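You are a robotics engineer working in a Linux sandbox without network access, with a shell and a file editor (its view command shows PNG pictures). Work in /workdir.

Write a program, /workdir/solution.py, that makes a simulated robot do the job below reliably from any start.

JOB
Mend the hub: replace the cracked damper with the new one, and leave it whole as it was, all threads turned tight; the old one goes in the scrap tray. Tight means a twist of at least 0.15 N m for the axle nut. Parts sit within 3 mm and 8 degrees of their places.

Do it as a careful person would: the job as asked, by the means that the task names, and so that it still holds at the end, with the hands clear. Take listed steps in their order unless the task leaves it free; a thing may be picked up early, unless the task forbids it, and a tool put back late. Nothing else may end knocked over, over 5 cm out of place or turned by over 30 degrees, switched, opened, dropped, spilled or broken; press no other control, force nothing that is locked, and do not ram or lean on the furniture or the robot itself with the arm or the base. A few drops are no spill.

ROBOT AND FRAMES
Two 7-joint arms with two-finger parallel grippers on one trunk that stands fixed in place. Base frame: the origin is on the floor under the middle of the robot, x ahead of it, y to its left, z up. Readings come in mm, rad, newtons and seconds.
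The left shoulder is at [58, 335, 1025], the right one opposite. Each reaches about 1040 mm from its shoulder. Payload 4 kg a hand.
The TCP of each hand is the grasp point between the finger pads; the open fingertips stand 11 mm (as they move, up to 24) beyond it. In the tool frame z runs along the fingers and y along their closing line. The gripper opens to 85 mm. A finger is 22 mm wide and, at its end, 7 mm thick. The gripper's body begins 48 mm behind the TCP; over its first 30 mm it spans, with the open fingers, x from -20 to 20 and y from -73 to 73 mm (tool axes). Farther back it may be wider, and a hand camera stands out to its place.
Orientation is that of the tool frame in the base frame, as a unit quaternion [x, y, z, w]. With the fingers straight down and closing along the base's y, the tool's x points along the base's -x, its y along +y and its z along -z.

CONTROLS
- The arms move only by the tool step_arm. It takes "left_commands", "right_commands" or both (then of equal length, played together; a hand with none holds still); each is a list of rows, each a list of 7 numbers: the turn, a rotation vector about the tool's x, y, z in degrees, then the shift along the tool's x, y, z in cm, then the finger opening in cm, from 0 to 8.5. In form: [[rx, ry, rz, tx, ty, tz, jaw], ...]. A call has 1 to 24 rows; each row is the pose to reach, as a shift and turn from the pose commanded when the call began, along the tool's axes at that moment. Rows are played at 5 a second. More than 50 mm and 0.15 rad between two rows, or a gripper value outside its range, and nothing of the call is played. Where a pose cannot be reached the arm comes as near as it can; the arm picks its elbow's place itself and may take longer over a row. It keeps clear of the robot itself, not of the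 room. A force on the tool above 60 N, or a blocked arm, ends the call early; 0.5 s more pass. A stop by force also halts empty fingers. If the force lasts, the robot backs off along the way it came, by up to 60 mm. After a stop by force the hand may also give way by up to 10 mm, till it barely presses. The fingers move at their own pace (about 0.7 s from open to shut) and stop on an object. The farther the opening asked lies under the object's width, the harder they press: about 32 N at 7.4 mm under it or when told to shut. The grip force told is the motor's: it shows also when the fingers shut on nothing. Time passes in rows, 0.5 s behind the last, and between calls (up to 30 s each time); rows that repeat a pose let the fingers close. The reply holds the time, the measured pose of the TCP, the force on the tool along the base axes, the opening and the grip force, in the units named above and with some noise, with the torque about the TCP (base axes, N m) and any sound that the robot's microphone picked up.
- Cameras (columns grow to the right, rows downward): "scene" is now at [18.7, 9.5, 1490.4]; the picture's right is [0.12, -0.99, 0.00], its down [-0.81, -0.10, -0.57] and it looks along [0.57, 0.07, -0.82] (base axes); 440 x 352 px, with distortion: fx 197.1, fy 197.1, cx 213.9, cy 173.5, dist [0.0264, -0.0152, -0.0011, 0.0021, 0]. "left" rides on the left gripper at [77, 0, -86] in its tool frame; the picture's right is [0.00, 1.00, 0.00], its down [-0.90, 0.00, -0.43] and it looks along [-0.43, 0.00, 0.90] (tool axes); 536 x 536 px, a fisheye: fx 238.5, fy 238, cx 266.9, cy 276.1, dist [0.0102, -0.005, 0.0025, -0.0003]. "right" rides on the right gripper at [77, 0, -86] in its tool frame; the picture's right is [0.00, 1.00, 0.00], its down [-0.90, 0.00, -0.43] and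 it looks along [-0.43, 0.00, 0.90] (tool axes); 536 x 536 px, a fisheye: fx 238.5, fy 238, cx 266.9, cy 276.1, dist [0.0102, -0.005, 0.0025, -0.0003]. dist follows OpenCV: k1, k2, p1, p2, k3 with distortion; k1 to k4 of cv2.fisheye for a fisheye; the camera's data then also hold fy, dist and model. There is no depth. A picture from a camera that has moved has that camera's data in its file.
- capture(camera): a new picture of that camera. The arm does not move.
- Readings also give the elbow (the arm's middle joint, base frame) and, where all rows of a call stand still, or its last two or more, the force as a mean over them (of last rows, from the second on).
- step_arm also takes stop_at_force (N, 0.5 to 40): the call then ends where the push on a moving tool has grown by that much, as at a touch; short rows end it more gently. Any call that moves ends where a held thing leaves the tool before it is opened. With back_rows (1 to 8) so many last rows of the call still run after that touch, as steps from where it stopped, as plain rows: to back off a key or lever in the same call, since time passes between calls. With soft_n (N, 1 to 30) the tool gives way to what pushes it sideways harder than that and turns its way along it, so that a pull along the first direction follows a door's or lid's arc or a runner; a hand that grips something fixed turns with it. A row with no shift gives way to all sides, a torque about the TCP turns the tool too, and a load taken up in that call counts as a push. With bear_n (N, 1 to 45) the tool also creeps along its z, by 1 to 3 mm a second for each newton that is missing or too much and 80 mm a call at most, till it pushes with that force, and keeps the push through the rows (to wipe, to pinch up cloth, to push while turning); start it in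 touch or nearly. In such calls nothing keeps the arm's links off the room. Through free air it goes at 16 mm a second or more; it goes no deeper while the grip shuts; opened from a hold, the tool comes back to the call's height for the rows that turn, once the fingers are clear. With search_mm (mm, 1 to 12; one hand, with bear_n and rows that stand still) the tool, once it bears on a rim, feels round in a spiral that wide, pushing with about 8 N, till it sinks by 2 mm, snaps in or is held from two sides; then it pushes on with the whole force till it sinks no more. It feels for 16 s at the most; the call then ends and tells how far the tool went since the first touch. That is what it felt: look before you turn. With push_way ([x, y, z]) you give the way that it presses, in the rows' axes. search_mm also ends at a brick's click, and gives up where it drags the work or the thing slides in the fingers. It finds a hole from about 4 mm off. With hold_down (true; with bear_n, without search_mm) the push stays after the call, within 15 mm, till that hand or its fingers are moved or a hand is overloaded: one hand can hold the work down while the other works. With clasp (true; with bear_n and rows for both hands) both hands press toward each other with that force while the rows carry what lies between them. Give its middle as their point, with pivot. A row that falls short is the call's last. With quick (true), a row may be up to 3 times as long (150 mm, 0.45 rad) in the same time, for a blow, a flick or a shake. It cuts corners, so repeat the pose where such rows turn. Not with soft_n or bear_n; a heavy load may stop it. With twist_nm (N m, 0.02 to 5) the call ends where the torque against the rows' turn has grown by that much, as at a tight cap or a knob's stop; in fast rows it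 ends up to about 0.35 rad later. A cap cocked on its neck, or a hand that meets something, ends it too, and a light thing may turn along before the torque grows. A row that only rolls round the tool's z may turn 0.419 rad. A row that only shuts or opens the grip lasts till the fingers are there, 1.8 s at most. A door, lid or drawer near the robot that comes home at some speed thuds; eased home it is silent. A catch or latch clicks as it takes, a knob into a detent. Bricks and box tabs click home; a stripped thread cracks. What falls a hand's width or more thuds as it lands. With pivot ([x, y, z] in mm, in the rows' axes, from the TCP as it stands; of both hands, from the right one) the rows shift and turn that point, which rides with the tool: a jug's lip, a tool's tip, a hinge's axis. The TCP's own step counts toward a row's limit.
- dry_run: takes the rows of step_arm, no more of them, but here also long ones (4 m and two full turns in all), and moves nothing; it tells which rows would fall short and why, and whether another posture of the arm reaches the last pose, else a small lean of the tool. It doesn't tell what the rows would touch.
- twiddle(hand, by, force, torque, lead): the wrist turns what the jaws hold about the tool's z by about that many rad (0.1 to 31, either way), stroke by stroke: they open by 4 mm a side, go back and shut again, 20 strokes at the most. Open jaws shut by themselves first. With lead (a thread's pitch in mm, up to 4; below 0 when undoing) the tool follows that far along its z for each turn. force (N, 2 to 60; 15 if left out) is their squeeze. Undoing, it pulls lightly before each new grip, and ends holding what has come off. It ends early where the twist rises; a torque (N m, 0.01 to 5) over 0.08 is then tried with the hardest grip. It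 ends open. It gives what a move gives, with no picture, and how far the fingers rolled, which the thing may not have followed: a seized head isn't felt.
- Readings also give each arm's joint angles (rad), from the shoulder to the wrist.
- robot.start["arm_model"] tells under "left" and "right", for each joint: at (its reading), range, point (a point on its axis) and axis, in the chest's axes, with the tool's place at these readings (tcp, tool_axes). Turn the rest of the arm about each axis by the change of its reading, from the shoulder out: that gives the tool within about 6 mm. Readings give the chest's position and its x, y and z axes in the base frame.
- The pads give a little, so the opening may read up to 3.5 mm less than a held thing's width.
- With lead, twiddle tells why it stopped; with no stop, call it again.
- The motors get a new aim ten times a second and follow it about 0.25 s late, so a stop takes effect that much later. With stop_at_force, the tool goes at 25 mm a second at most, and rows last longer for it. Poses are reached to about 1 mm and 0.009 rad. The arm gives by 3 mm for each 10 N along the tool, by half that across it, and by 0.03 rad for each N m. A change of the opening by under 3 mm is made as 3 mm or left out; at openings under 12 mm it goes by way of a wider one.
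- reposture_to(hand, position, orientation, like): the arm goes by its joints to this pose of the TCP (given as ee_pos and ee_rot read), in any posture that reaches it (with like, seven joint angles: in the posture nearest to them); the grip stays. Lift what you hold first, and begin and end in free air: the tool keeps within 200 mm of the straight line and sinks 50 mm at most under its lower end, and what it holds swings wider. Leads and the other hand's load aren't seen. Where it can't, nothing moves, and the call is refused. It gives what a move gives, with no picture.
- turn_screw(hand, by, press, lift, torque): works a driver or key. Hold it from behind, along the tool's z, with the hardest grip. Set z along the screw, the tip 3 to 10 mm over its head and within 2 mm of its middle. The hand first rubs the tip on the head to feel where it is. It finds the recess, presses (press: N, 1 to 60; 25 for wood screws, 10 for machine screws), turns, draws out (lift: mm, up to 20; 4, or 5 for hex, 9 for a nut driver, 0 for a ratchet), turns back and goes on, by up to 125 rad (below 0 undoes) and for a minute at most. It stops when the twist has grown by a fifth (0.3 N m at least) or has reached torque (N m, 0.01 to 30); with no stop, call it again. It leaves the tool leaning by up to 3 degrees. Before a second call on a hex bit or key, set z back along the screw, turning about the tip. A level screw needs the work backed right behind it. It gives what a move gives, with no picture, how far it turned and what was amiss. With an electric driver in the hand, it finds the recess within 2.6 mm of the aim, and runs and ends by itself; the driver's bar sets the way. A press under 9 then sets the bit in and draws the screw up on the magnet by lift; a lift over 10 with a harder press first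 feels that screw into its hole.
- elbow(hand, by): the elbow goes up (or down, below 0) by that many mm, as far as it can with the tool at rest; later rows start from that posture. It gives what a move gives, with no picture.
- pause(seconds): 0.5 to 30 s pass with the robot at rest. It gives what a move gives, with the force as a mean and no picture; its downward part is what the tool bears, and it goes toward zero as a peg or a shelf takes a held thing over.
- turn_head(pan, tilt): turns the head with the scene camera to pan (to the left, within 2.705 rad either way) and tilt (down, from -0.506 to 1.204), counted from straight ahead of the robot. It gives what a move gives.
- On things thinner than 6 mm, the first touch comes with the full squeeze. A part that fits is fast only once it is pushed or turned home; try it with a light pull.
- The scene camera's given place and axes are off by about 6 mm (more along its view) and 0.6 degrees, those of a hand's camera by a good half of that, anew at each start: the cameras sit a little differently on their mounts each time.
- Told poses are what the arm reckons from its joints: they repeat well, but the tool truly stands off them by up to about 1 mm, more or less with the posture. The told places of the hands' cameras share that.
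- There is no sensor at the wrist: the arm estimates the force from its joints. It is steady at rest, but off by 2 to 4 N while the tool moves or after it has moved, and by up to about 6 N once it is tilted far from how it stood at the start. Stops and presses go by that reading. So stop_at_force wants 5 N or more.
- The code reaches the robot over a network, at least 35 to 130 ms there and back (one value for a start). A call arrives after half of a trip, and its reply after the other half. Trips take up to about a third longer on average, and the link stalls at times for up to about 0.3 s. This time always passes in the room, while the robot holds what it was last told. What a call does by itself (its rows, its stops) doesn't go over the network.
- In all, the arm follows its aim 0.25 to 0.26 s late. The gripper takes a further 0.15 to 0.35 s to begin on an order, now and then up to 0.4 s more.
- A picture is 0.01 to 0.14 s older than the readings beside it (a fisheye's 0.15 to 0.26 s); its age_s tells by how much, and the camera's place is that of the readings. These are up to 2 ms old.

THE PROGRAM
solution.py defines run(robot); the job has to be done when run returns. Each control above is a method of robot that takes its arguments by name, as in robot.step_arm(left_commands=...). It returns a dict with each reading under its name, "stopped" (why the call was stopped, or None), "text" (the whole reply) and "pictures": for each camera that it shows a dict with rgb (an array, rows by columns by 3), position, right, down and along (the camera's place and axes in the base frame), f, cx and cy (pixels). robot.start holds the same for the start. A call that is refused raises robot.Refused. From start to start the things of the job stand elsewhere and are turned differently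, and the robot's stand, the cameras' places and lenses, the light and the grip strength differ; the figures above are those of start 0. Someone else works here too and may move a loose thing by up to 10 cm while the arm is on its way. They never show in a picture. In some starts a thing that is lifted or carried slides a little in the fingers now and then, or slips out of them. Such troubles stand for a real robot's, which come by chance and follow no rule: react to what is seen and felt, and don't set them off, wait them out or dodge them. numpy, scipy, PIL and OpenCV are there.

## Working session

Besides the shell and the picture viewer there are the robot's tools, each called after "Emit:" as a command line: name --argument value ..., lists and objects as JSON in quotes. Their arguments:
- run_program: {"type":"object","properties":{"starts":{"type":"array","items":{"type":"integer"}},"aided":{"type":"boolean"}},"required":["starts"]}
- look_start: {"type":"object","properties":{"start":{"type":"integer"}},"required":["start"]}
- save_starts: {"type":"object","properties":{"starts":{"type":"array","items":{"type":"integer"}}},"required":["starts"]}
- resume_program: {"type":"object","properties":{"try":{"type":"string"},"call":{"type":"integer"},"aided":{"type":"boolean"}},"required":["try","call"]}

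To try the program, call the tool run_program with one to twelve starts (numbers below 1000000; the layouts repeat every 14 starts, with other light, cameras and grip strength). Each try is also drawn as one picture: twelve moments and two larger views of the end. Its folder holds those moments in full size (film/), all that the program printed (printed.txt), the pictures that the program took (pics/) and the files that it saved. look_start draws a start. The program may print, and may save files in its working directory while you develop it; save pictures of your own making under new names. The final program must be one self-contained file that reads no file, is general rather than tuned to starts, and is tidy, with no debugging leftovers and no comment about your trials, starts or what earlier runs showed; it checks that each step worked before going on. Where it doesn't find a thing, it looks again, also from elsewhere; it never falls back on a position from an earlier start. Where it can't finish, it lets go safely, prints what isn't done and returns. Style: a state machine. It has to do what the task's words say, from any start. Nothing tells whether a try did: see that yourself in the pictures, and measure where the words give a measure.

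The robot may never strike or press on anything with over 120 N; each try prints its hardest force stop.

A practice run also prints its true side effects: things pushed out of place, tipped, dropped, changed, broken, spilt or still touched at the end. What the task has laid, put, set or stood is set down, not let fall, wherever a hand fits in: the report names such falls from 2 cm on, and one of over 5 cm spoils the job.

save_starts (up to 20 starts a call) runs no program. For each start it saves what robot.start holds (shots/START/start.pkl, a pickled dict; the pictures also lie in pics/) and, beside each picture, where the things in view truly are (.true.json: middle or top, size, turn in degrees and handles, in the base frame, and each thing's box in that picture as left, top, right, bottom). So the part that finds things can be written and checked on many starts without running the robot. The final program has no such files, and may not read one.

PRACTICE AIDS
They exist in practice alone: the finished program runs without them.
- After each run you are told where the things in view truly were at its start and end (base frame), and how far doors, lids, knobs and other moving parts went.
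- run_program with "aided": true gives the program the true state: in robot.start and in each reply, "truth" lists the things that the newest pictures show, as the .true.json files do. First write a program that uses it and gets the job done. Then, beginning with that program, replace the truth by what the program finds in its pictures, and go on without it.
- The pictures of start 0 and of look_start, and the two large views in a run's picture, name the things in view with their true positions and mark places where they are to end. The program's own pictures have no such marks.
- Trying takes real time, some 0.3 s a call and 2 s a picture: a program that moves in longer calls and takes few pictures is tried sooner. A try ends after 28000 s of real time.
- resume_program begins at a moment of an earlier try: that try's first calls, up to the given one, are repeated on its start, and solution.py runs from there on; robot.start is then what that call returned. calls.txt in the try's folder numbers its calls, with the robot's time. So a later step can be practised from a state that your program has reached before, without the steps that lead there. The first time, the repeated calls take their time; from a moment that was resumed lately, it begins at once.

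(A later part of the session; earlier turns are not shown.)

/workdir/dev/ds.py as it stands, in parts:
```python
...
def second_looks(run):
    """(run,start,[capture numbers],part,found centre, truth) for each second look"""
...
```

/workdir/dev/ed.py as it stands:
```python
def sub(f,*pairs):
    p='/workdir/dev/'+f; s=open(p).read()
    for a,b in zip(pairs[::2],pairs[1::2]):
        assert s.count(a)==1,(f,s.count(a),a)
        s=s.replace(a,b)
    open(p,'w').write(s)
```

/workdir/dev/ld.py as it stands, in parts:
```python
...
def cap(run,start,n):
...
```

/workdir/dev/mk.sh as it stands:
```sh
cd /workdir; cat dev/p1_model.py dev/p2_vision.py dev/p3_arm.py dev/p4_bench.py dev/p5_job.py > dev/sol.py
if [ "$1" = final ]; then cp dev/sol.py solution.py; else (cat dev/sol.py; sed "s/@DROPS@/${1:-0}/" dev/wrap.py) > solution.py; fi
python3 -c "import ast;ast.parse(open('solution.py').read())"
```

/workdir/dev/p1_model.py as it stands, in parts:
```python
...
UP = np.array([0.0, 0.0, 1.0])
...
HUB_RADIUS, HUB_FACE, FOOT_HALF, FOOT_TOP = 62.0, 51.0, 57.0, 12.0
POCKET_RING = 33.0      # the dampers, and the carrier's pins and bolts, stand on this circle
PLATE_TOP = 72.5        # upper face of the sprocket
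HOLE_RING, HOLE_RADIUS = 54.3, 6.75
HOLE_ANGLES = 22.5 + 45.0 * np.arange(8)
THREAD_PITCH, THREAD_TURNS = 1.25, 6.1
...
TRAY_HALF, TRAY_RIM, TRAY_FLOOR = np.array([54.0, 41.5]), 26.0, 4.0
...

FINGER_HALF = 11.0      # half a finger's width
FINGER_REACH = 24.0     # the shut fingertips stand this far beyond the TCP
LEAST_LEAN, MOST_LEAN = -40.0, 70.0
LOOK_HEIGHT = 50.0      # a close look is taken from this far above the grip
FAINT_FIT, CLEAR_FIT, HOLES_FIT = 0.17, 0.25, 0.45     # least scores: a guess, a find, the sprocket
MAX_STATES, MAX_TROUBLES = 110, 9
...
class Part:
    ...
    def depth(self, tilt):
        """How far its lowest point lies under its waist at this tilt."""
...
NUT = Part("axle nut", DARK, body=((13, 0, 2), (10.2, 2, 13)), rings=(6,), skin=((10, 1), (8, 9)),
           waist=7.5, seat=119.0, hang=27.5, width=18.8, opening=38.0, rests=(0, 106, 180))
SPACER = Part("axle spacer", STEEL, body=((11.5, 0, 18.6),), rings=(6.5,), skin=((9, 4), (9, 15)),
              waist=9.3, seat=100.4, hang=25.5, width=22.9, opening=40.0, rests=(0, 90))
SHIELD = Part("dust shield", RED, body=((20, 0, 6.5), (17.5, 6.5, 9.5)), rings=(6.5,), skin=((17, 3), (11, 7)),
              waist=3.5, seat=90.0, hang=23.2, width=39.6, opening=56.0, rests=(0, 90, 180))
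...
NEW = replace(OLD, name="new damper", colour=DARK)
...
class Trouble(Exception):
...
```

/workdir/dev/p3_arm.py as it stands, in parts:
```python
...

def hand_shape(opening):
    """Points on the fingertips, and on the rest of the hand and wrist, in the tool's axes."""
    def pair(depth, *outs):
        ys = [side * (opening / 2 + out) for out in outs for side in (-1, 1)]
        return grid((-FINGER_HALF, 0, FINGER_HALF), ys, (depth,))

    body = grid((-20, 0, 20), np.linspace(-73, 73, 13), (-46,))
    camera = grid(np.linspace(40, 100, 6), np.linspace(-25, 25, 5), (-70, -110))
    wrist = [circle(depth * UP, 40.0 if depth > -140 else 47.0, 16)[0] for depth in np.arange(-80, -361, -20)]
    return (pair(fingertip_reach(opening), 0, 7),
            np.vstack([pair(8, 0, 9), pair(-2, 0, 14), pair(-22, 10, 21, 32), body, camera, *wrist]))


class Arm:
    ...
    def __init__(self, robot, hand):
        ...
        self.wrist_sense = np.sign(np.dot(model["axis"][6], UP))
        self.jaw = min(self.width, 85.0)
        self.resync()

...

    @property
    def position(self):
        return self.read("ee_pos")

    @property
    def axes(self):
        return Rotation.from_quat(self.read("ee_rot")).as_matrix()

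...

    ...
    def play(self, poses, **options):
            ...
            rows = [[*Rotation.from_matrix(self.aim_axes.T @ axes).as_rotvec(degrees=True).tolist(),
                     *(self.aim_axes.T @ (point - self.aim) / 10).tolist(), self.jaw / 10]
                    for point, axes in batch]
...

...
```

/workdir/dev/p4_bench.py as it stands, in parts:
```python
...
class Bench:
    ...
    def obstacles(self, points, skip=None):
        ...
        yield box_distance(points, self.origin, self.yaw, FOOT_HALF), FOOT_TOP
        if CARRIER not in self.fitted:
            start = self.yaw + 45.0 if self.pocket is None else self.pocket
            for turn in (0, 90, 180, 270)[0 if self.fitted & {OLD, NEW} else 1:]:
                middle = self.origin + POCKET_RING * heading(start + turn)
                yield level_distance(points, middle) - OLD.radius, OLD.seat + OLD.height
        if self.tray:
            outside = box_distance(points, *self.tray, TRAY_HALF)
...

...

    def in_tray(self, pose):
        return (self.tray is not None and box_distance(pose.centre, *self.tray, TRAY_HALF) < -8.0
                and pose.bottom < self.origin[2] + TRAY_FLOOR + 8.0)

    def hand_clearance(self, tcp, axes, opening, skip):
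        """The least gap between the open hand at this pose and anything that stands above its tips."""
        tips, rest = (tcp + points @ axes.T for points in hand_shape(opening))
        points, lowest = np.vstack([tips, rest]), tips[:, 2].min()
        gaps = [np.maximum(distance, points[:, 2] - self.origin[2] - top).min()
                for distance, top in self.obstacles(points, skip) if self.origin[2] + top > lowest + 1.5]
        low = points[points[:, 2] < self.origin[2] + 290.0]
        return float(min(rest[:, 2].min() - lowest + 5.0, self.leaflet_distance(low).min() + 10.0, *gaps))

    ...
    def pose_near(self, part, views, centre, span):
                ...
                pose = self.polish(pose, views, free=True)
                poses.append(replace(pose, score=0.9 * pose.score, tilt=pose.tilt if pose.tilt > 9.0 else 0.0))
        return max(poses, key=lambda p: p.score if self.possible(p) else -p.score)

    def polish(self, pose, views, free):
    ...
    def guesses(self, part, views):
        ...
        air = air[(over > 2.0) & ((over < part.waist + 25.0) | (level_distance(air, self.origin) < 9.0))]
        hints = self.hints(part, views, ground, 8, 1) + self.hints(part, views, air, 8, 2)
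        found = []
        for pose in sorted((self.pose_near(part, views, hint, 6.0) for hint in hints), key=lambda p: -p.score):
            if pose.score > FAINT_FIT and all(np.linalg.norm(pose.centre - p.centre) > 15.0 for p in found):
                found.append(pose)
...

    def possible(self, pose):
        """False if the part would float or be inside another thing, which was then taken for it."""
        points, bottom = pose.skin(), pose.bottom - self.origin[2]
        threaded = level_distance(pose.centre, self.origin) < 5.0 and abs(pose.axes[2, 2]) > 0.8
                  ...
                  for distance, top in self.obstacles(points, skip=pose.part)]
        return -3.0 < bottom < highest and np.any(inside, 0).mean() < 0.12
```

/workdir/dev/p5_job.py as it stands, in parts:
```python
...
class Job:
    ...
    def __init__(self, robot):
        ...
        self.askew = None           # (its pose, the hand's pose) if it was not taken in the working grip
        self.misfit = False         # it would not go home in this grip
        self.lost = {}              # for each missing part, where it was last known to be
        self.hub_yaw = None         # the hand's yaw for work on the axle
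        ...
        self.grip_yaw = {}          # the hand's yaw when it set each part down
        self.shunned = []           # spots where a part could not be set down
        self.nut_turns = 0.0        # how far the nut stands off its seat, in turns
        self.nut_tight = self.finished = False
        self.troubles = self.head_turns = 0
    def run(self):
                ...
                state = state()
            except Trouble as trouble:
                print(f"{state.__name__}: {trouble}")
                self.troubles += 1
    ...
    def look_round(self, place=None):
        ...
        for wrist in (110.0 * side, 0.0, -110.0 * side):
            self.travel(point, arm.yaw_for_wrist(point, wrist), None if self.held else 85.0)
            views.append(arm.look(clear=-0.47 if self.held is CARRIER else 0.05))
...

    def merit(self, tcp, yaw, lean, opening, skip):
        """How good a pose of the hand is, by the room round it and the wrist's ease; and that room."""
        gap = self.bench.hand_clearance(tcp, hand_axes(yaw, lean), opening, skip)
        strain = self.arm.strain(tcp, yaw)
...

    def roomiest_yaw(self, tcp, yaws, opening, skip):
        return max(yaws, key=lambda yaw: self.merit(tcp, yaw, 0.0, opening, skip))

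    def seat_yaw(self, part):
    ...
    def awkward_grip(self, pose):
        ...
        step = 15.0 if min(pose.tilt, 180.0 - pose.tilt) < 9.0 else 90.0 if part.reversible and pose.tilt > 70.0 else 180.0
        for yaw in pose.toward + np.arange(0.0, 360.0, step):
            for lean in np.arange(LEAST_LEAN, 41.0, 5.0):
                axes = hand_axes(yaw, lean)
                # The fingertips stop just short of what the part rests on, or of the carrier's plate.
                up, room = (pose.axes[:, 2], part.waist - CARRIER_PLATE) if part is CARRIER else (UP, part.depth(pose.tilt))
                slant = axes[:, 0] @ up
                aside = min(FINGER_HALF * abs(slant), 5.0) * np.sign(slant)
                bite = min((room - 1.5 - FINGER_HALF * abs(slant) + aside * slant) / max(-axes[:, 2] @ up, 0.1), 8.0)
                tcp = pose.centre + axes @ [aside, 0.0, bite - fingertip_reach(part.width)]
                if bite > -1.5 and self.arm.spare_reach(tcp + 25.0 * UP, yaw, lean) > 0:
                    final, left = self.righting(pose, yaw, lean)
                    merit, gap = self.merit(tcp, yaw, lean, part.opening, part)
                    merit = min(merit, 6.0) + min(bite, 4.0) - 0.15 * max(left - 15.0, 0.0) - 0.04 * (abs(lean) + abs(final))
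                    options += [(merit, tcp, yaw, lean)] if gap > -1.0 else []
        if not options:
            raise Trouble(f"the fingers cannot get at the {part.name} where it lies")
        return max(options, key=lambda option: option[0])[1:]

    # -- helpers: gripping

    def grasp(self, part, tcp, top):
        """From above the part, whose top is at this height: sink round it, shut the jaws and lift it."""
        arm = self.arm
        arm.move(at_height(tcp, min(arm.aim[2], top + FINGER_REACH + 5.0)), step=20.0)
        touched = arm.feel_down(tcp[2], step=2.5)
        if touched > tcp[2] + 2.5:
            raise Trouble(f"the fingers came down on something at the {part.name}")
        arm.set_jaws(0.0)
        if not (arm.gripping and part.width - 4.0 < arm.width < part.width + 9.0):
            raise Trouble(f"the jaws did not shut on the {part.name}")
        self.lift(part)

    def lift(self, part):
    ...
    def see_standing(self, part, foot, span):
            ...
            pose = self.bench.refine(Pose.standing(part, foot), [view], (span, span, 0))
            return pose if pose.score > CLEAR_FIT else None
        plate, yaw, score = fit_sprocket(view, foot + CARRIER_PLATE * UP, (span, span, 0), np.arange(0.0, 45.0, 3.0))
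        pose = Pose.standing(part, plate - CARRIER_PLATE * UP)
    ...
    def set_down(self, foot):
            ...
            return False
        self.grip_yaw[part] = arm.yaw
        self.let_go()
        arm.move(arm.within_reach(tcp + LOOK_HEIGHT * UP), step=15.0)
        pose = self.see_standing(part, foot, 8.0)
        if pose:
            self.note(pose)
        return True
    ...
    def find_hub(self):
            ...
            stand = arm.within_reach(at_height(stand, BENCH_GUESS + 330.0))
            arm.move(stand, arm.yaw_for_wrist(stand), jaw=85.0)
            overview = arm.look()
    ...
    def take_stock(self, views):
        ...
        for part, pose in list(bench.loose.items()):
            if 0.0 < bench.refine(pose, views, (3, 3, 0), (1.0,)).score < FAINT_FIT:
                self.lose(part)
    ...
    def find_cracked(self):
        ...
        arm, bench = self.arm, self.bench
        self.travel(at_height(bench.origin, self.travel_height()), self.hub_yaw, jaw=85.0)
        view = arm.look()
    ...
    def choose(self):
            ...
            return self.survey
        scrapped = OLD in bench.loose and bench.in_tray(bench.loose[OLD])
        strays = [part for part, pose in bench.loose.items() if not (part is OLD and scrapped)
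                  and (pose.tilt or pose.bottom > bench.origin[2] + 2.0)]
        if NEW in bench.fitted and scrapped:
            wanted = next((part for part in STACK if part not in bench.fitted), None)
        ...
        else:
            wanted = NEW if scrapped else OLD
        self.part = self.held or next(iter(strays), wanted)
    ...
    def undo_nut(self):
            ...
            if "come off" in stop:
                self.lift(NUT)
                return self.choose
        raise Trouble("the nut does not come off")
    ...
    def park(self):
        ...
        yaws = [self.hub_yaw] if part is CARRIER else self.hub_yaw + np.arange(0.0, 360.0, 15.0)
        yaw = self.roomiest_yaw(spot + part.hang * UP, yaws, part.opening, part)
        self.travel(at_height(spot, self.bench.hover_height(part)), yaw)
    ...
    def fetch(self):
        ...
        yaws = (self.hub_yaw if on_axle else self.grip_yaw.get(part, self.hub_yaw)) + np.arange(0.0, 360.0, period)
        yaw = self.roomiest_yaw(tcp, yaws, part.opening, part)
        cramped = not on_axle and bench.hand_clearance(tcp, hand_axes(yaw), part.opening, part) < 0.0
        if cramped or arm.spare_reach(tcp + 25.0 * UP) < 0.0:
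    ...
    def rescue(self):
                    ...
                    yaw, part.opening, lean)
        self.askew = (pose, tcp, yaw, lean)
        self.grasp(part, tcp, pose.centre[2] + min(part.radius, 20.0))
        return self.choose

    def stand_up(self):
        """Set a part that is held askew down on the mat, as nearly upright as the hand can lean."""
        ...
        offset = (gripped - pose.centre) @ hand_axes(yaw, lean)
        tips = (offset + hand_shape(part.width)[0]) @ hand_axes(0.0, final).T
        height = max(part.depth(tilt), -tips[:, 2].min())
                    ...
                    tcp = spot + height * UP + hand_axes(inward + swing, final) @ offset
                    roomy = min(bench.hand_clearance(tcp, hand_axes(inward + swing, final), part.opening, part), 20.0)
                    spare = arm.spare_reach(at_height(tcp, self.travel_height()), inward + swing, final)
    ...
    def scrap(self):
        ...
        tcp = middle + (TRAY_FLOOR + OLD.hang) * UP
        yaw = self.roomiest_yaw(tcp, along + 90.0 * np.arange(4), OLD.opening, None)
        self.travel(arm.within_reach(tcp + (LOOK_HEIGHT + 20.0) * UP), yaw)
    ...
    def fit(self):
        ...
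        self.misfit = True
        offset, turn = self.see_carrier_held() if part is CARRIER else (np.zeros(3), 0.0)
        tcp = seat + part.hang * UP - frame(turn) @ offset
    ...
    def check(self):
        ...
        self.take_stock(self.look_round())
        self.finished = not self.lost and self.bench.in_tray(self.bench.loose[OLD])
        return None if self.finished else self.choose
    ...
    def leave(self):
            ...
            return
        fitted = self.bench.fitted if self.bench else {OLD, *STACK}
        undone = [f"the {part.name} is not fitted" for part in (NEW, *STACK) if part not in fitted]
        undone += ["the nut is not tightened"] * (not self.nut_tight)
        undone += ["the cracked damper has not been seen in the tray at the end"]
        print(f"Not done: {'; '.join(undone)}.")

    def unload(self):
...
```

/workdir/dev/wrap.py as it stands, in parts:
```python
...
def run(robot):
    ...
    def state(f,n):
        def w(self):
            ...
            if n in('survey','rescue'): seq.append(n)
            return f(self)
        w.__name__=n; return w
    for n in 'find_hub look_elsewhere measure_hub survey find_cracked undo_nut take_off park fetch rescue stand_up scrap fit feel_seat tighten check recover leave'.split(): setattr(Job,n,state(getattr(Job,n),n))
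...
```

```bash
cd /workdir/dev; cat > e1.py <<'E'
from ed import sub
sub('p1_model.py',
'body=((11.5, 0, 18.6),), rings=(6.5,), skin=((9, 4), (9, 15)),','body=((11.5, 0, 18.6),), rings=(6.5,), skin=((9, 1), (9, 17.6)),',
'body=((20, 0, 6.5), (17.5, 6.5, 9.5))','body=((20, 0, 6.5), (17, 9.3, 9.5))',
'HOLE_RING, HOLE_RADIUS = 54.3, 6.75\n','BOLT_RADIUS, BOLT_TOP = 6.5, 77.5\nHOLE_RING, HOLE_RADIUS = 54.3, 6.75\n',
)
sub('p3_arm.py',
'''        self.jaw = min(self.width, 85.0)
''','''        self.jaw = self.width
''',
'''*(self.aim_axes.T @ (point - self.aim) / 10).tolist(), self.jaw / 10]''','''*(self.aim_axes.T @ (point - self.aim) / 10).tolist(), min(self.jaw, WIDE_OPEN) / 10]''')
sub('p1_model.py','FINGER_HALF = 11.0 ','WIDE_OPEN = 85.0\nFINGER_HALF = 11.0 ')
sub('p4_bench.py',
'''        if CARRIER not in self.fitted:
            start = self.yaw + 45.0 if self.pocket is None else self.pocket
            for turn in (0, 90, 180, 270)[0 if self.fitted & {OLD, NEW} else 1:]:
                middle = self.origin + POCKET_RING * heading(start + turn)
                yield level_distance(points, middle) - OLD.radius, OLD.seat + OLD.height
''','''        radius, top = (BOLT_RADIUS, BOLT_TOP) if CARRIER in self.fitted else (OLD.radius, OLD.seat + OLD.height)
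        start = self.yaw + 45.0 if self.pocket is None else self.pocket
        for turn in (0, 90, 180, 270)[0 if self.fitted & {OLD, NEW} else 1:]:
            yield level_distance(points, self.origin + POCKET_RING * heading(start + turn)) - radius, top
''',
'''    def hand_clearance(self, tcp, axes, opening, skip):
        """The least gap between the open hand at this pose and anything that stands above its tips."""
        tips, rest = (tcp + points @ axes.T for points in hand_shape(opening))
        points, lowest = np.vstack([tips, rest]), tips[:, 2].min()
        gaps = [np.maximum(distance, points[:, 2] - self.origin[2] - top).min()
                for distance, top in self.obstacles(points, skip) if self.origin[2] + top > lowest + 1.5]
''','''    def hand_clearance(self, tcp, axes, part):
        """The least gap between the hand, as it shuts on a part here, and anything that stands above its tips."""
        tips = tcp + np.vstack([fingertips(gap) for gap in np.linspace(part.width, part.opening, 3)]) @ axes.T
        rest = tcp + hand_shape(part.opening) @ axes.T
        points, lowest = np.vstack([tips, rest]), tips[:, 2].min()
        gaps = [np.maximum(distance, points[:, 2] - self.origin[2] - top).min()
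                for distance, top in self.obstacles(points, part) if self.origin[2] + top > lowest + 1.5]
''',
'''        return max(poses, key=lambda p: p.score if self.possible(p) else -p.score)
''','''        pose = max((replace(p, score=p.score * self.plausibility(p)) for p in poses), key=lambda p: p.score)
        return self.right_way_up(pose, views) if part is SHIELD else pose

    @staticmethod
    def right_way_up(pose, views):
        """A shield has the same outline both ways up; a bevel round its upper face tells that it is upright."""
        axis = pose.axes[:, 2]
        if abs(axis[2]) < 0.7:
            return pose
        axes, middle = pose.axes * np.sign(axis[2]), pose.foot + SHIELD.height / 2 * axis

        def edge(radius):
            points, tangents = circle(SHIELD.height / 2 * UP, radius, 36)
            return sum(v.edge_score(middle + points @ axes.T, tangents @ axes.T, np.zeros((1, 3)))[0] for v in views)

        if (edge(15.5) > 2.5 * edge(12.0)) == (axis[2] > 0):
            return pose
        return replace(pose, centre=2 * middle - pose.centre, toward=pose.toward + 180.0, tilt=180.0 - pose.tilt)
''',
'''                poses.append(replace(pose, score=0.9 * pose.score, tilt=pose.tilt if pose.tilt > 9.0 else 0.0))
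''','''                level = 0.0 if pose.tilt < 9.0 else 180.0 if pose.tilt > 171.0 else pose.tilt
                poses.append(replace(pose, score=0.9 * pose.score, tilt=level))
''',
'''        hints = self.hints(part, views, ground, 8, 1) + self.hints(part, views, air, 8, 2)
''','''        hints = (self.hints(part, views, ground[self.on_mat(ground)], 7, 1)
                 + self.hints(part, views, ground[~self.on_mat(ground)], 4, 2) + self.hints(part, views, air, 7, 2))
''',
'''    def possible(self, pose):
        """False if the part would float or be inside another thing, which was then taken for it."""
''','''    def plausibility(self, pose):
        """Zero if the part would float or be inside another thing; low where it seldom comes to rest."""
''',
'''        return -3.0 < bottom < highest and np.any(inside, 0).mean() < 0.12
''','''        if not -3.0 < bottom < highest or np.any(inside, 0).mean() > 0.12:
            return 0.0
        bare_ground = bottom < FOOT_TOP + 4.0 and self.on_mat(pose.centre)
        on_sprocket = CARRIER in self.fitted and level_distance(pose.centre, self.origin) < CARRIER.radius
        return 1.0 if bare_ground or on_sprocket or threaded or pose.part.radius > OLD.radius else 0.65
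''',
'''    def in_tray(self, pose):
''','''    def on_mat(self, points):
        local = self.local(points)[..., :2]
        return ((local > self.low - 15.0) & (local < self.high + 15.0)).all(-1)

    def in_tray(self, pose):
''')
sub('p4_bench.py',
'''        bare_ground = bottom < FOOT_TOP + 4.0 and self.on_mat(pose.centre)
        on_sprocket = CARRIER in self.fitted and level_distance(pose.centre, self.origin) < CARRIER.radius
        return 1.0 if bare_ground or on_sprocket or threaded or pose.part.radius > OLD.radius else 0.65
''','''        on_sprocket = CARRIER in self.fitted and level_distance(pose.centre, self.origin) < CARRIER.radius
        perched = bottom > FOOT_TOP + 4.0 and pose.part.radius <= OLD.radius and not (on_sprocket or threaded)
        return 0.6 if perched or not self.on_mat(pose.centre) else 1.0
''')
sub('p3_arm.py',
'''def hand_shape(opening):
    """Points on the fingertips, and on the rest of the hand and wrist, in the tool's axes."""
    def pair(depth, *outs):
        ys = [side * (opening / 2 + out) for out in outs for side in (-1, 1)]
        return grid((-FINGER_HALF, 0, FINGER_HALF), ys, (depth,))

''','''def finger_points(opening, depth, *outs):
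    ys = [side * (opening / 2 + out) for out in outs for side in (-1, 1)]
    return grid((-FINGER_HALF, 0, FINGER_HALF), ys, (depth,))


def fingertips(opening):
    return finger_points(opening, fingertip_reach(opening), 0, 3.5, 7)


def hand_shape(opening):
    """Points on the hand and wrist behind the fingertips, in the tool's axes."""
    fingers = [finger_points(opening, *level) for level in ((8, 0, 9), (-2, 0, 14), (-22, 10, 21, 32))]
''',
'''    return (pair(fingertip_reach(opening), 0, 7),
            np.vstack([pair(8, 0, 9), pair(-2, 0, 14), pair(-22, 10, 21, 32), body, camera, *wrist]))
''','''    return np.vstack([*fingers, body, camera, *wrist])
''')
sub('p5_job.py',
'''    def merit(self, tcp, yaw, lean, opening, skip):
''','''    def merit(self, tcp, yaw, lean, part):
''',
'''hand_axes(yaw, lean), opening, skip)''','''hand_axes(yaw, lean), part)''',
'''    def roomiest_yaw(self, tcp, yaws, opening, skip):
        return max(yaws, key=lambda yaw: self.merit(tcp, yaw, 0.0, opening, skip))
''','''    def roomiest_yaw(self, tcp, yaws, part):
        return max(yaws, key=lambda yaw: self.merit(tcp, yaw, 0.0, part))
''',
'''spot + part.hang * UP, yaws, part.opening, part)''','''spot + part.hang * UP, yaws, part)''',
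'''self.roomiest_yaw(tcp, yaws, part.opening, part)''','''self.roomiest_yaw(tcp, yaws, part)''',
'''hand_axes(yaw), part.opening, part)''','''hand_axes(yaw), part)''',
'''hand_axes(inward + swing, final), part.opening, part)''','''hand_axes(inward + swing, final), part)''',
'''np.arange(4), OLD.opening, None)''','''np.arange(4), OLD)''',
'''hand_shape(part.width)[0]''','''fingertips(part.width)''',
'''None if self.held else 85.0)''','''None if self.held else WIDE_OPEN)''',
'''arm.yaw_for_wrist(stand), jaw=85.0)''','''arm.yaw_for_wrist(stand), jaw=WIDE_OPEN)''',
'''self.hub_yaw, jaw=85.0)''','''self.hub_yaw, jaw=WIDE_OPEN)''',
'''        for yaw in pose.toward + np.arange(0.0, 360.0, step):
            for lean in np.arange(LEAST_LEAN, 41.0, 5.0):
                axes = hand_axes(yaw, lean)
                # The fingertips stop just short of what the part rests on, or of the carrier's plate.
                up, room = (pose.axes[:, 2], part.waist - CARRIER_PLATE) if part is CARRIER else (UP, part.depth(pose.tilt))
                slant = axes[:, 0] @ up
                aside = min(FINGER_HALF * abs(slant), 5.0) * np.sign(slant)
                bite = min((room - 1.5 - FINGER_HALF * abs(slant) + aside * slant) / max(-axes[:, 2] @ up, 0.1), 8.0)
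                tcp = pose.centre + axes @ [aside, 0.0, bite - fingertip_reach(part.width)]
                if bite > -1.5 and self.arm.spare_reach(tcp + 25.0 * UP, yaw, lean) > 0:
                    final, left = self.righting(pose, yaw, lean)
                    merit, gap = self.merit(tcp, yaw, lean, part.opening, part)
                    merit = min(merit, 6.0) + min(bite, 4.0) - 0.15 * max(left - 15.0, 0.0) - 0.04 * (abs(lean) + abs(final))
                    options += [(merit, tcp, yaw, lean)] if gap > -1.0 else []
''','''        # The fingertips stop just short of what the part rests on, or of the carrier's plate.
        up, room = (pose.axes[:, 2], part.waist - CARRIER_PLATE) if part is CARRIER else (UP, part.depth(pose.tilt))
        missed = [yaw for centre, yaw in self.missed if level_distance(centre, pose.centre) < 10.0]
        for turn, lean, aside in grid(np.arange(0.0, 360.0, step), np.arange(LEAST_LEAN, 41.0, 5.0), (-5, 0, 5)):
            yaw = pose.toward + turn
            axes = hand_axes(yaw, lean)
            slant = axes[:, 0] @ up
            bite = min((room - 1.5 - FINGER_HALF * abs(slant) + aside * slant) / max(-axes[:, 2] @ up, 0.1), 8.0)
            tcp = pose.centre + axes @ [aside, 0.0, bite - fingertip_reach(part.width)]
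            if bite > -1.5 and self.arm.spare_reach(tcp + 25.0 * UP, yaw, lean) > 0:
                final, left = self.righting(pose, yaw, lean)
                merit, gap = self.merit(tcp, yaw, lean, part)
                cost = (0.15 * max(left - 15.0, 0.0) + 0.04 * (abs(lean) + abs(final)) + 0.2 * abs(aside)
                        + 8.0 * sum(abs(wrap(yaw - other, 180.0)) < 25.0 for other in missed))
                options += [(min(merit, 6.0) + min(bite, 4.0) - cost, tcp, yaw, lean)] if gap > -1.0 else []
''',
'''        self.shunned = []           # spots where a part could not be set down
''','''        self.shunned = []           # spots where a part could not be set down
        self.missed = []            # places and yaws of grips that failed
''',
'''        self.misfit = False         # it would not go home in this grip
''','''        self.aside = 0.0            # how far it sits off the TCP, along the tool's x
        self.misfit = False         # it would not go home in this grip
''',
'''    def grasp(self, part, tcp, top):
        """From above the part, whose top is at this height: sink round it, shut the jaws and lift it."""
        arm = self.arm
        arm.move(at_height(tcp, min(arm.aim[2], top + FINGER_REACH + 5.0)), step=20.0)
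        touched = arm.feel_down(tcp[2], step=2.5)
        if touched > tcp[2] + 2.5:
            raise Trouble(f"the fingers came down on something at the {part.name}")
        arm.set_jaws(0.0)
        if not (arm.gripping and part.width - 4.0 < arm.width < part.width + 9.0):
            raise Trouble(f"the jaws did not shut on the {part.name}")
        self.lift(part)
''','''    def grasp(self, part, tcp, top, slack=2.5):
        """From above the part, whose top is at this height: sink round it, shut the jaws and lift it."""
        arm = self.arm
        arm.move(at_height(tcp, min(arm.aim[2], top + FINGER_REACH + 5.0)), step=20.0)
        if arm.feel_down(tcp[2], step=2.5) > tcp[2] + slack:
            raise Trouble(f"the fingers came down on something at the {part.name}")
        arm.set_jaws(0.0)
        if not (arm.gripping and part.width - 5.5 < arm.width < part.width + 9.0):
            raise Trouble(f"the jaws did not shut on the {part.name}")
        self.aside = (tcp - arm.position) @ arm.axes[:, 0]
        self.lift(part)
''',
'''        self.askew = (pose, tcp, yaw, lean)
        self.grasp(part, tcp, pose.centre[2] + min(part.radius, 20.0))
''','''        self.askew = (pose, tcp, yaw, lean)
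        self.missed.append((pose.centre, yaw))
        self.grasp(part, tcp, pose.centre[2] + min(part.radius, 20.0), slack=7.0)
        self.missed.pop()
''',
'''if part is CARRIER else (np.zeros(3), 0.0)''','''if part is CARRIER else (self.aside * arm.axes[:, 0], 0.0)''',
'''                self.lift(NUT)
''','''                self.aside = 0.0
                self.lift(NUT)
''',
'''            except Trouble as trouble:
                print(f"{state.__name__}: {trouble}")''','''            except Exception as trouble:
                print(f"{state.__name__}: {trouble}")''',
'''            except Trouble as trouble:
                print(f"leaving''','''            except Exception as trouble:
                print(f"leaving''',
'''        fitted = self.bench.fitted if self.bench else {OLD, *STACK}
        undone = [f"the {part.name} is not fitted" for part in (NEW, *STACK) if part not in fitted]
        undone += ["the nut is not tightened"] * (not self.nut_tight)
        undone += ["the cracked damper has not been seen in the tray at the end"]
        print(f"Not done: {'; '.join(undone)}.")
''','''        bench = self.bench or Bench(np.zeros(3), 0.0)
        undone = [f"the {part.name} is not fitted" for part in (NEW, *STACK) if part not in bench.fitted]
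        undone += ["the nut is not tightened"] * (not self.nut_tight)
        undone += ["the cracked damper is not in the tray"] * (not bench.scrapped)
        print(f"Not done: {'; '.join(undone) or 'the last look at the work'}.")
''',
'''        scrapped = OLD in bench.loose and bench.in_tray(bench.loose[OLD])
        strays = [part for part, pose in bench.loose.items() if not (part is OLD and scrapped)
''','''        strays = [part for part, pose in bench.loose.items() if not (part is OLD and bench.scrapped)
''',
'''if NEW in bench.fitted and scrapped:''','''if NEW in bench.fitted and bench.scrapped:''',
'''NEW if scrapped else OLD''','''NEW if bench.scrapped else OLD''',
'''not self.lost and self.bench.in_tray(self.bench.loose[OLD])''','''self.bench.scrapped''',
'''(3, 3, 0), (1.0,)).score < FAINT_FIT:''','''(3, 3, 0), (1.0,)).score < FAINT_FIT:''')
sub('p4_bench.py','''    def in_tray(self, pose):
        return (self.tray is not None and box_distance(pose.centre, *self.tray, TRAY_HALF) < -8.0
''','''    @property
    def scrapped(self):
        """Whether the cracked damper is known to lie in the tray."""
        pose = self.loose.get(OLD)
        return (pose is not None and self.tray is not None and box_distance(pose.centre, *self.tray, TRAY_HALF) < -8.0
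''')
sub('wrap.py','''            return f(self)
''','''            try: return f(self)
            except Trouble: raise
            except Exception: _L(_tb.format_exc()); _bi.print('BUG',_tb.format_exc()[-500:]); raise
''')
E
python3 e1.py && sh mk.sh && cat > t11.py <<'E'
from ds import *
import sys
seen=set(); import time; t0=time.time()
for run,s,ns,p,c,tilt,sc,t in second_looks('018'):
    key=(s,p.name,tuple(np.round(c/8)),t and t[2])
    if key in seen or (p is NEW and ns[0]<25) or (p is SHIELD and s in (2,3,4,5) and ns[0]>140): continue
    if time.time()-t0>500: break
    seen.add(key)
    C=[cap(run,s,n) for n in ns]; V=[x[0] for x in C]; b=C[0][1]
    pose=b.pose_near(p,V,c,8.0)
    print(s,ns[0],p.name[-7:],'z',round(pose.centre[2]),'tilt',round(pose.tilt),'s %.2f (was %.2f)'%(pose.score,sc),'| err',t and (np.round(pose.centre-t[0]).astype(int).tolist(),t[2]),flush=True)
E
timeout 570 python3 t11.py
```

```text
0 49 xle nut z 747 tilt 0 s 0.35 (was 0.36) | err ([0, 1, 0], 0)
0 71  spacer z 753 tilt 0 s 0.53 (was 0.53) | err ([1, 1, 0], 0)
0 87  spacer z 753 tilt 0 s 0.54 (was 0.54) | err ([1, 1, 0], 0)
1 40 xle nut z 751 tilt 106 s 0.01 (was 0.02) | err ([-116, -318, -70], 0)
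1 46 xle nut z 751 tilt 106 s 0.08 (was 0.13) | err ([-310, 73, -70], 0)
1 52 xle nut z 771 tilt 0 s 0.23 (was 0.38) | err ([-50, 94, -50], 0)
1 76 xle nut z 820 tilt 0 s 0.35 (was 0.35) | err ([0, 0, -1], 0)
1 117  spacer z 753 tilt 0 s 0.59 (was 0.59) | err ([-1, 0, 0], 0)
1 180 carrier z 773 tilt 0 s 0.39 (was 0.39) | err ([0, -1, 12], 0)
1 242 carrier z 780 tilt 24 s 0.41 (was 0.29) | err ([-4, -2, 10], 24)
1 258 carrier z 773 tilt 0 s 0.28 (was 0.28) | err ([-5, -3, 3], 24)
1 303 carrier z 773 tilt 0 s 0.42 (was 0.41) | err ([0, 0, 12], 0)
10 59  spacer z 773 tilt 0 s 0.21 (was 0.35) | err ([164, -15, 24], 180)
10 83  spacer z 749 tilt 0 s 0.46 (was 0.46) | err ([0, 0, 0], 180)
10 127 carrier z 773 tilt 0 s 0.45 (was 0.45) | err ([-1, 0, 10], 4)
10 133 xle nut z 813 tilt 106 s 0.23 (was 0.38) | err ([99, 100, 66], 0)
10 157 xle nut z 809 tilt 0 s 0.22 (was 0.37) | err ([65, 133, 62], 0)
10 185 xle nut z 747 tilt 0 s 0.40 (was 0.40) | err ([-1, 0, 0], 0)
10 248 carrier z 781 tilt 25 s 0.41 (was 0.41) | err ([-4, 0, 9], 22)
10 266 carrier z 780 tilt 25 s 0.41 (was 0.41) | err ([-4, 0, 8], 22)
10 285 carrier z 778 tilt 21 s 0.42 (was 0.41) | err ([-4, 0, 6], 21)
10 304 carrier z 779 tilt 21 s 0.42 (was 0.42) | err ([-4, 1, 7], 21)
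11 59  spacer z 822 tilt 0 s 0.48 (was 0.48) | err ([1, -1, -1], 0)
2 41 xle nut z 752 tilt 106 s 0.09 (was 0.14) | err ([-350, 148, 5], 0)
2 47 xle nut z 748 tilt 0 s 0.39 (was 0.39) | err ([0, -1, 1], 0)
2 77  spacer z 750 tilt 0 s 0.55 (was 0.55) | err ([0, -2, 1], 0)
2 99  shield z 744 tilt 0 s 0.55 (was 0.55) | err ([1, -1, -1], 0)
2 129  shield z 746 tilt 180 s 0.53 (was 0.53) | err ([1, -1, 1], 180)
3 49 xle nut z 752 tilt 106 s 0.08 (was 0.13) | err ([-316, 157, 5], 0)
3 55 xle nut z 752 tilt 106 s 0.07 (was 0.12) | err ([-305, 146, 5], 0)
3 61 xle nut z 772 tilt 0 s 0.22 (was 0.36) | err ([67, 2, 25], 0)
3 77 xle nut z 752 tilt 106 s 0.06 (was 0.09) | err ([-282, 149, 5], 0)
3 83 xle nut z 748 tilt 0 s 0.35 (was 0.36) | err ([-1, -1, 1], 0)
3 122  shield z 821 tilt 171 s 0.47 (was 0.47) | err ([-1, 0, -1], 170)
4 75  shield z 745 tilt 180 s 0.50 (was 0.50) | err ([1, 0, 0], 180)
4 104  shield z 743 tilt 0 s 0.51 (was 0.51) | err ([1, 0, -2], 0)
4 136  shield z 745 tilt 180 s 0.51 (was 0.51) | err ([0, 0, 0], 180)
5 76  shield z 743 tilt 0 s 0.52 (was 0.52) | err ([1, -1, -2], 0)
5 107  shield z 743 tilt 0 s 0.53 (was 0.53) | err ([1, -1, -2], 0)
5 136  shield z 743 tilt 0 s 0.52 (was 0.52) | err ([1, -1, -2], 0)
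6 58  spacer z 776 tilt 90 s 0.18 (was 0.30) | err ([-62, -46, 24], 90)
6 82  spacer z 752 tilt 90 s 0.37 (was 0.37) | err ([0, 1, 0], 90)
7 74  shield z 760 tilt 90 s 0.18 (was 0.30) | err ([1020, -11, 709], 180)
8 75  shield z 746 tilt 180 s 0.15 (was 0.25) | err ([943, 31, 695], 0)
8 87  shield z 746 tilt 180 s 0.15 (was 0.25) | err ([940, 32, 695], 0)
8 93  shield z 746 tilt 180 s 0.14 (was 0.21) | err ([943, 30, 695], 0)
8 99  shield z 760 tilt 90 s 0.02 (was 0.02) | err ([332, 242, 709], 0)
8 123  shield z 760 tilt 90 s 0.04 (was 0.04) | err ([384, 185, 709], 0)
8 135  shield z 760 tilt 90 s 0.05 (was 0.04) | err ([408, 197, 709], 0)
8 147  shield z 746 tilt 180 s 0.15 (was 0.25) | err ([942, 31, 695], 0)
9 39 xle nut z 865 tilt 180 s 0.28 (was 0.27) | err ([2, -3, -9], 26)
9 78  spacer z 825 tilt 90 s 0.52 (was 0.52) | err ([0, 2, -1], 90)
9 179  spacer z 825 tilt 90 s 0.50 (was 0.50) | err ([0, 0, 0], 90)
9 210  spacer z 750 tilt 0 s 0.55 (was 0.55) | err ([0, 1, 1], 180)
9 254 carrier z 774 tilt 0 s 0.44 (was 0.44) | err ([0, 2, 13], 0)
9 296  damper z 804 tilt 0 s 0.32 (was 0.53) | err ([0, 1, 0], 180)
```

```bash
cd /workdir/dev; cat > e2.py <<'E'
from ed import sub
sub('p5_job.py',
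'''            return pose if pose.score > CLEAR_FIT else None
''','''            return pose if pose.score > FAINT_FIT else None
''',
'''.score < FAINT_FIT:
                self.lose(part)''','''.score < FAINT_FIT / 2:
                self.lose(part)''',
'''        self.grip_yaw[part] = arm.yaw
        self.let_go()
        arm.move(arm.within_reach(tcp + LOOK_HEIGHT * UP), step=15.0)
        pose = self.see_standing(part, foot, 8.0)
        if pose:
''','''        self.grip_yaw[part], doubtful = arm.yaw, self.misfit
        self.let_go()
        arm.move(arm.within_reach(tcp + LOOK_HEIGHT * UP), step=15.0)
        pose = None if doubtful else self.see_standing(part, foot, 8.0)
        if pose:
''')
sub('p1_model.py','FAINT_FIT, CLEAR_FIT, HOLES_FIT = 0.17, 0.25, 0.45','FAINT_FIT, CLEAR_FIT, HOLES_FIT = 0.19, 0.26, 0.45')
sub('p4_bench.py','if pose.score > FAINT_FIT and all(','if pose.score > 0.8 * FAINT_FIT and all(')
E
python3 e2.py && sh mk.sh
```

```text
(no output)
```

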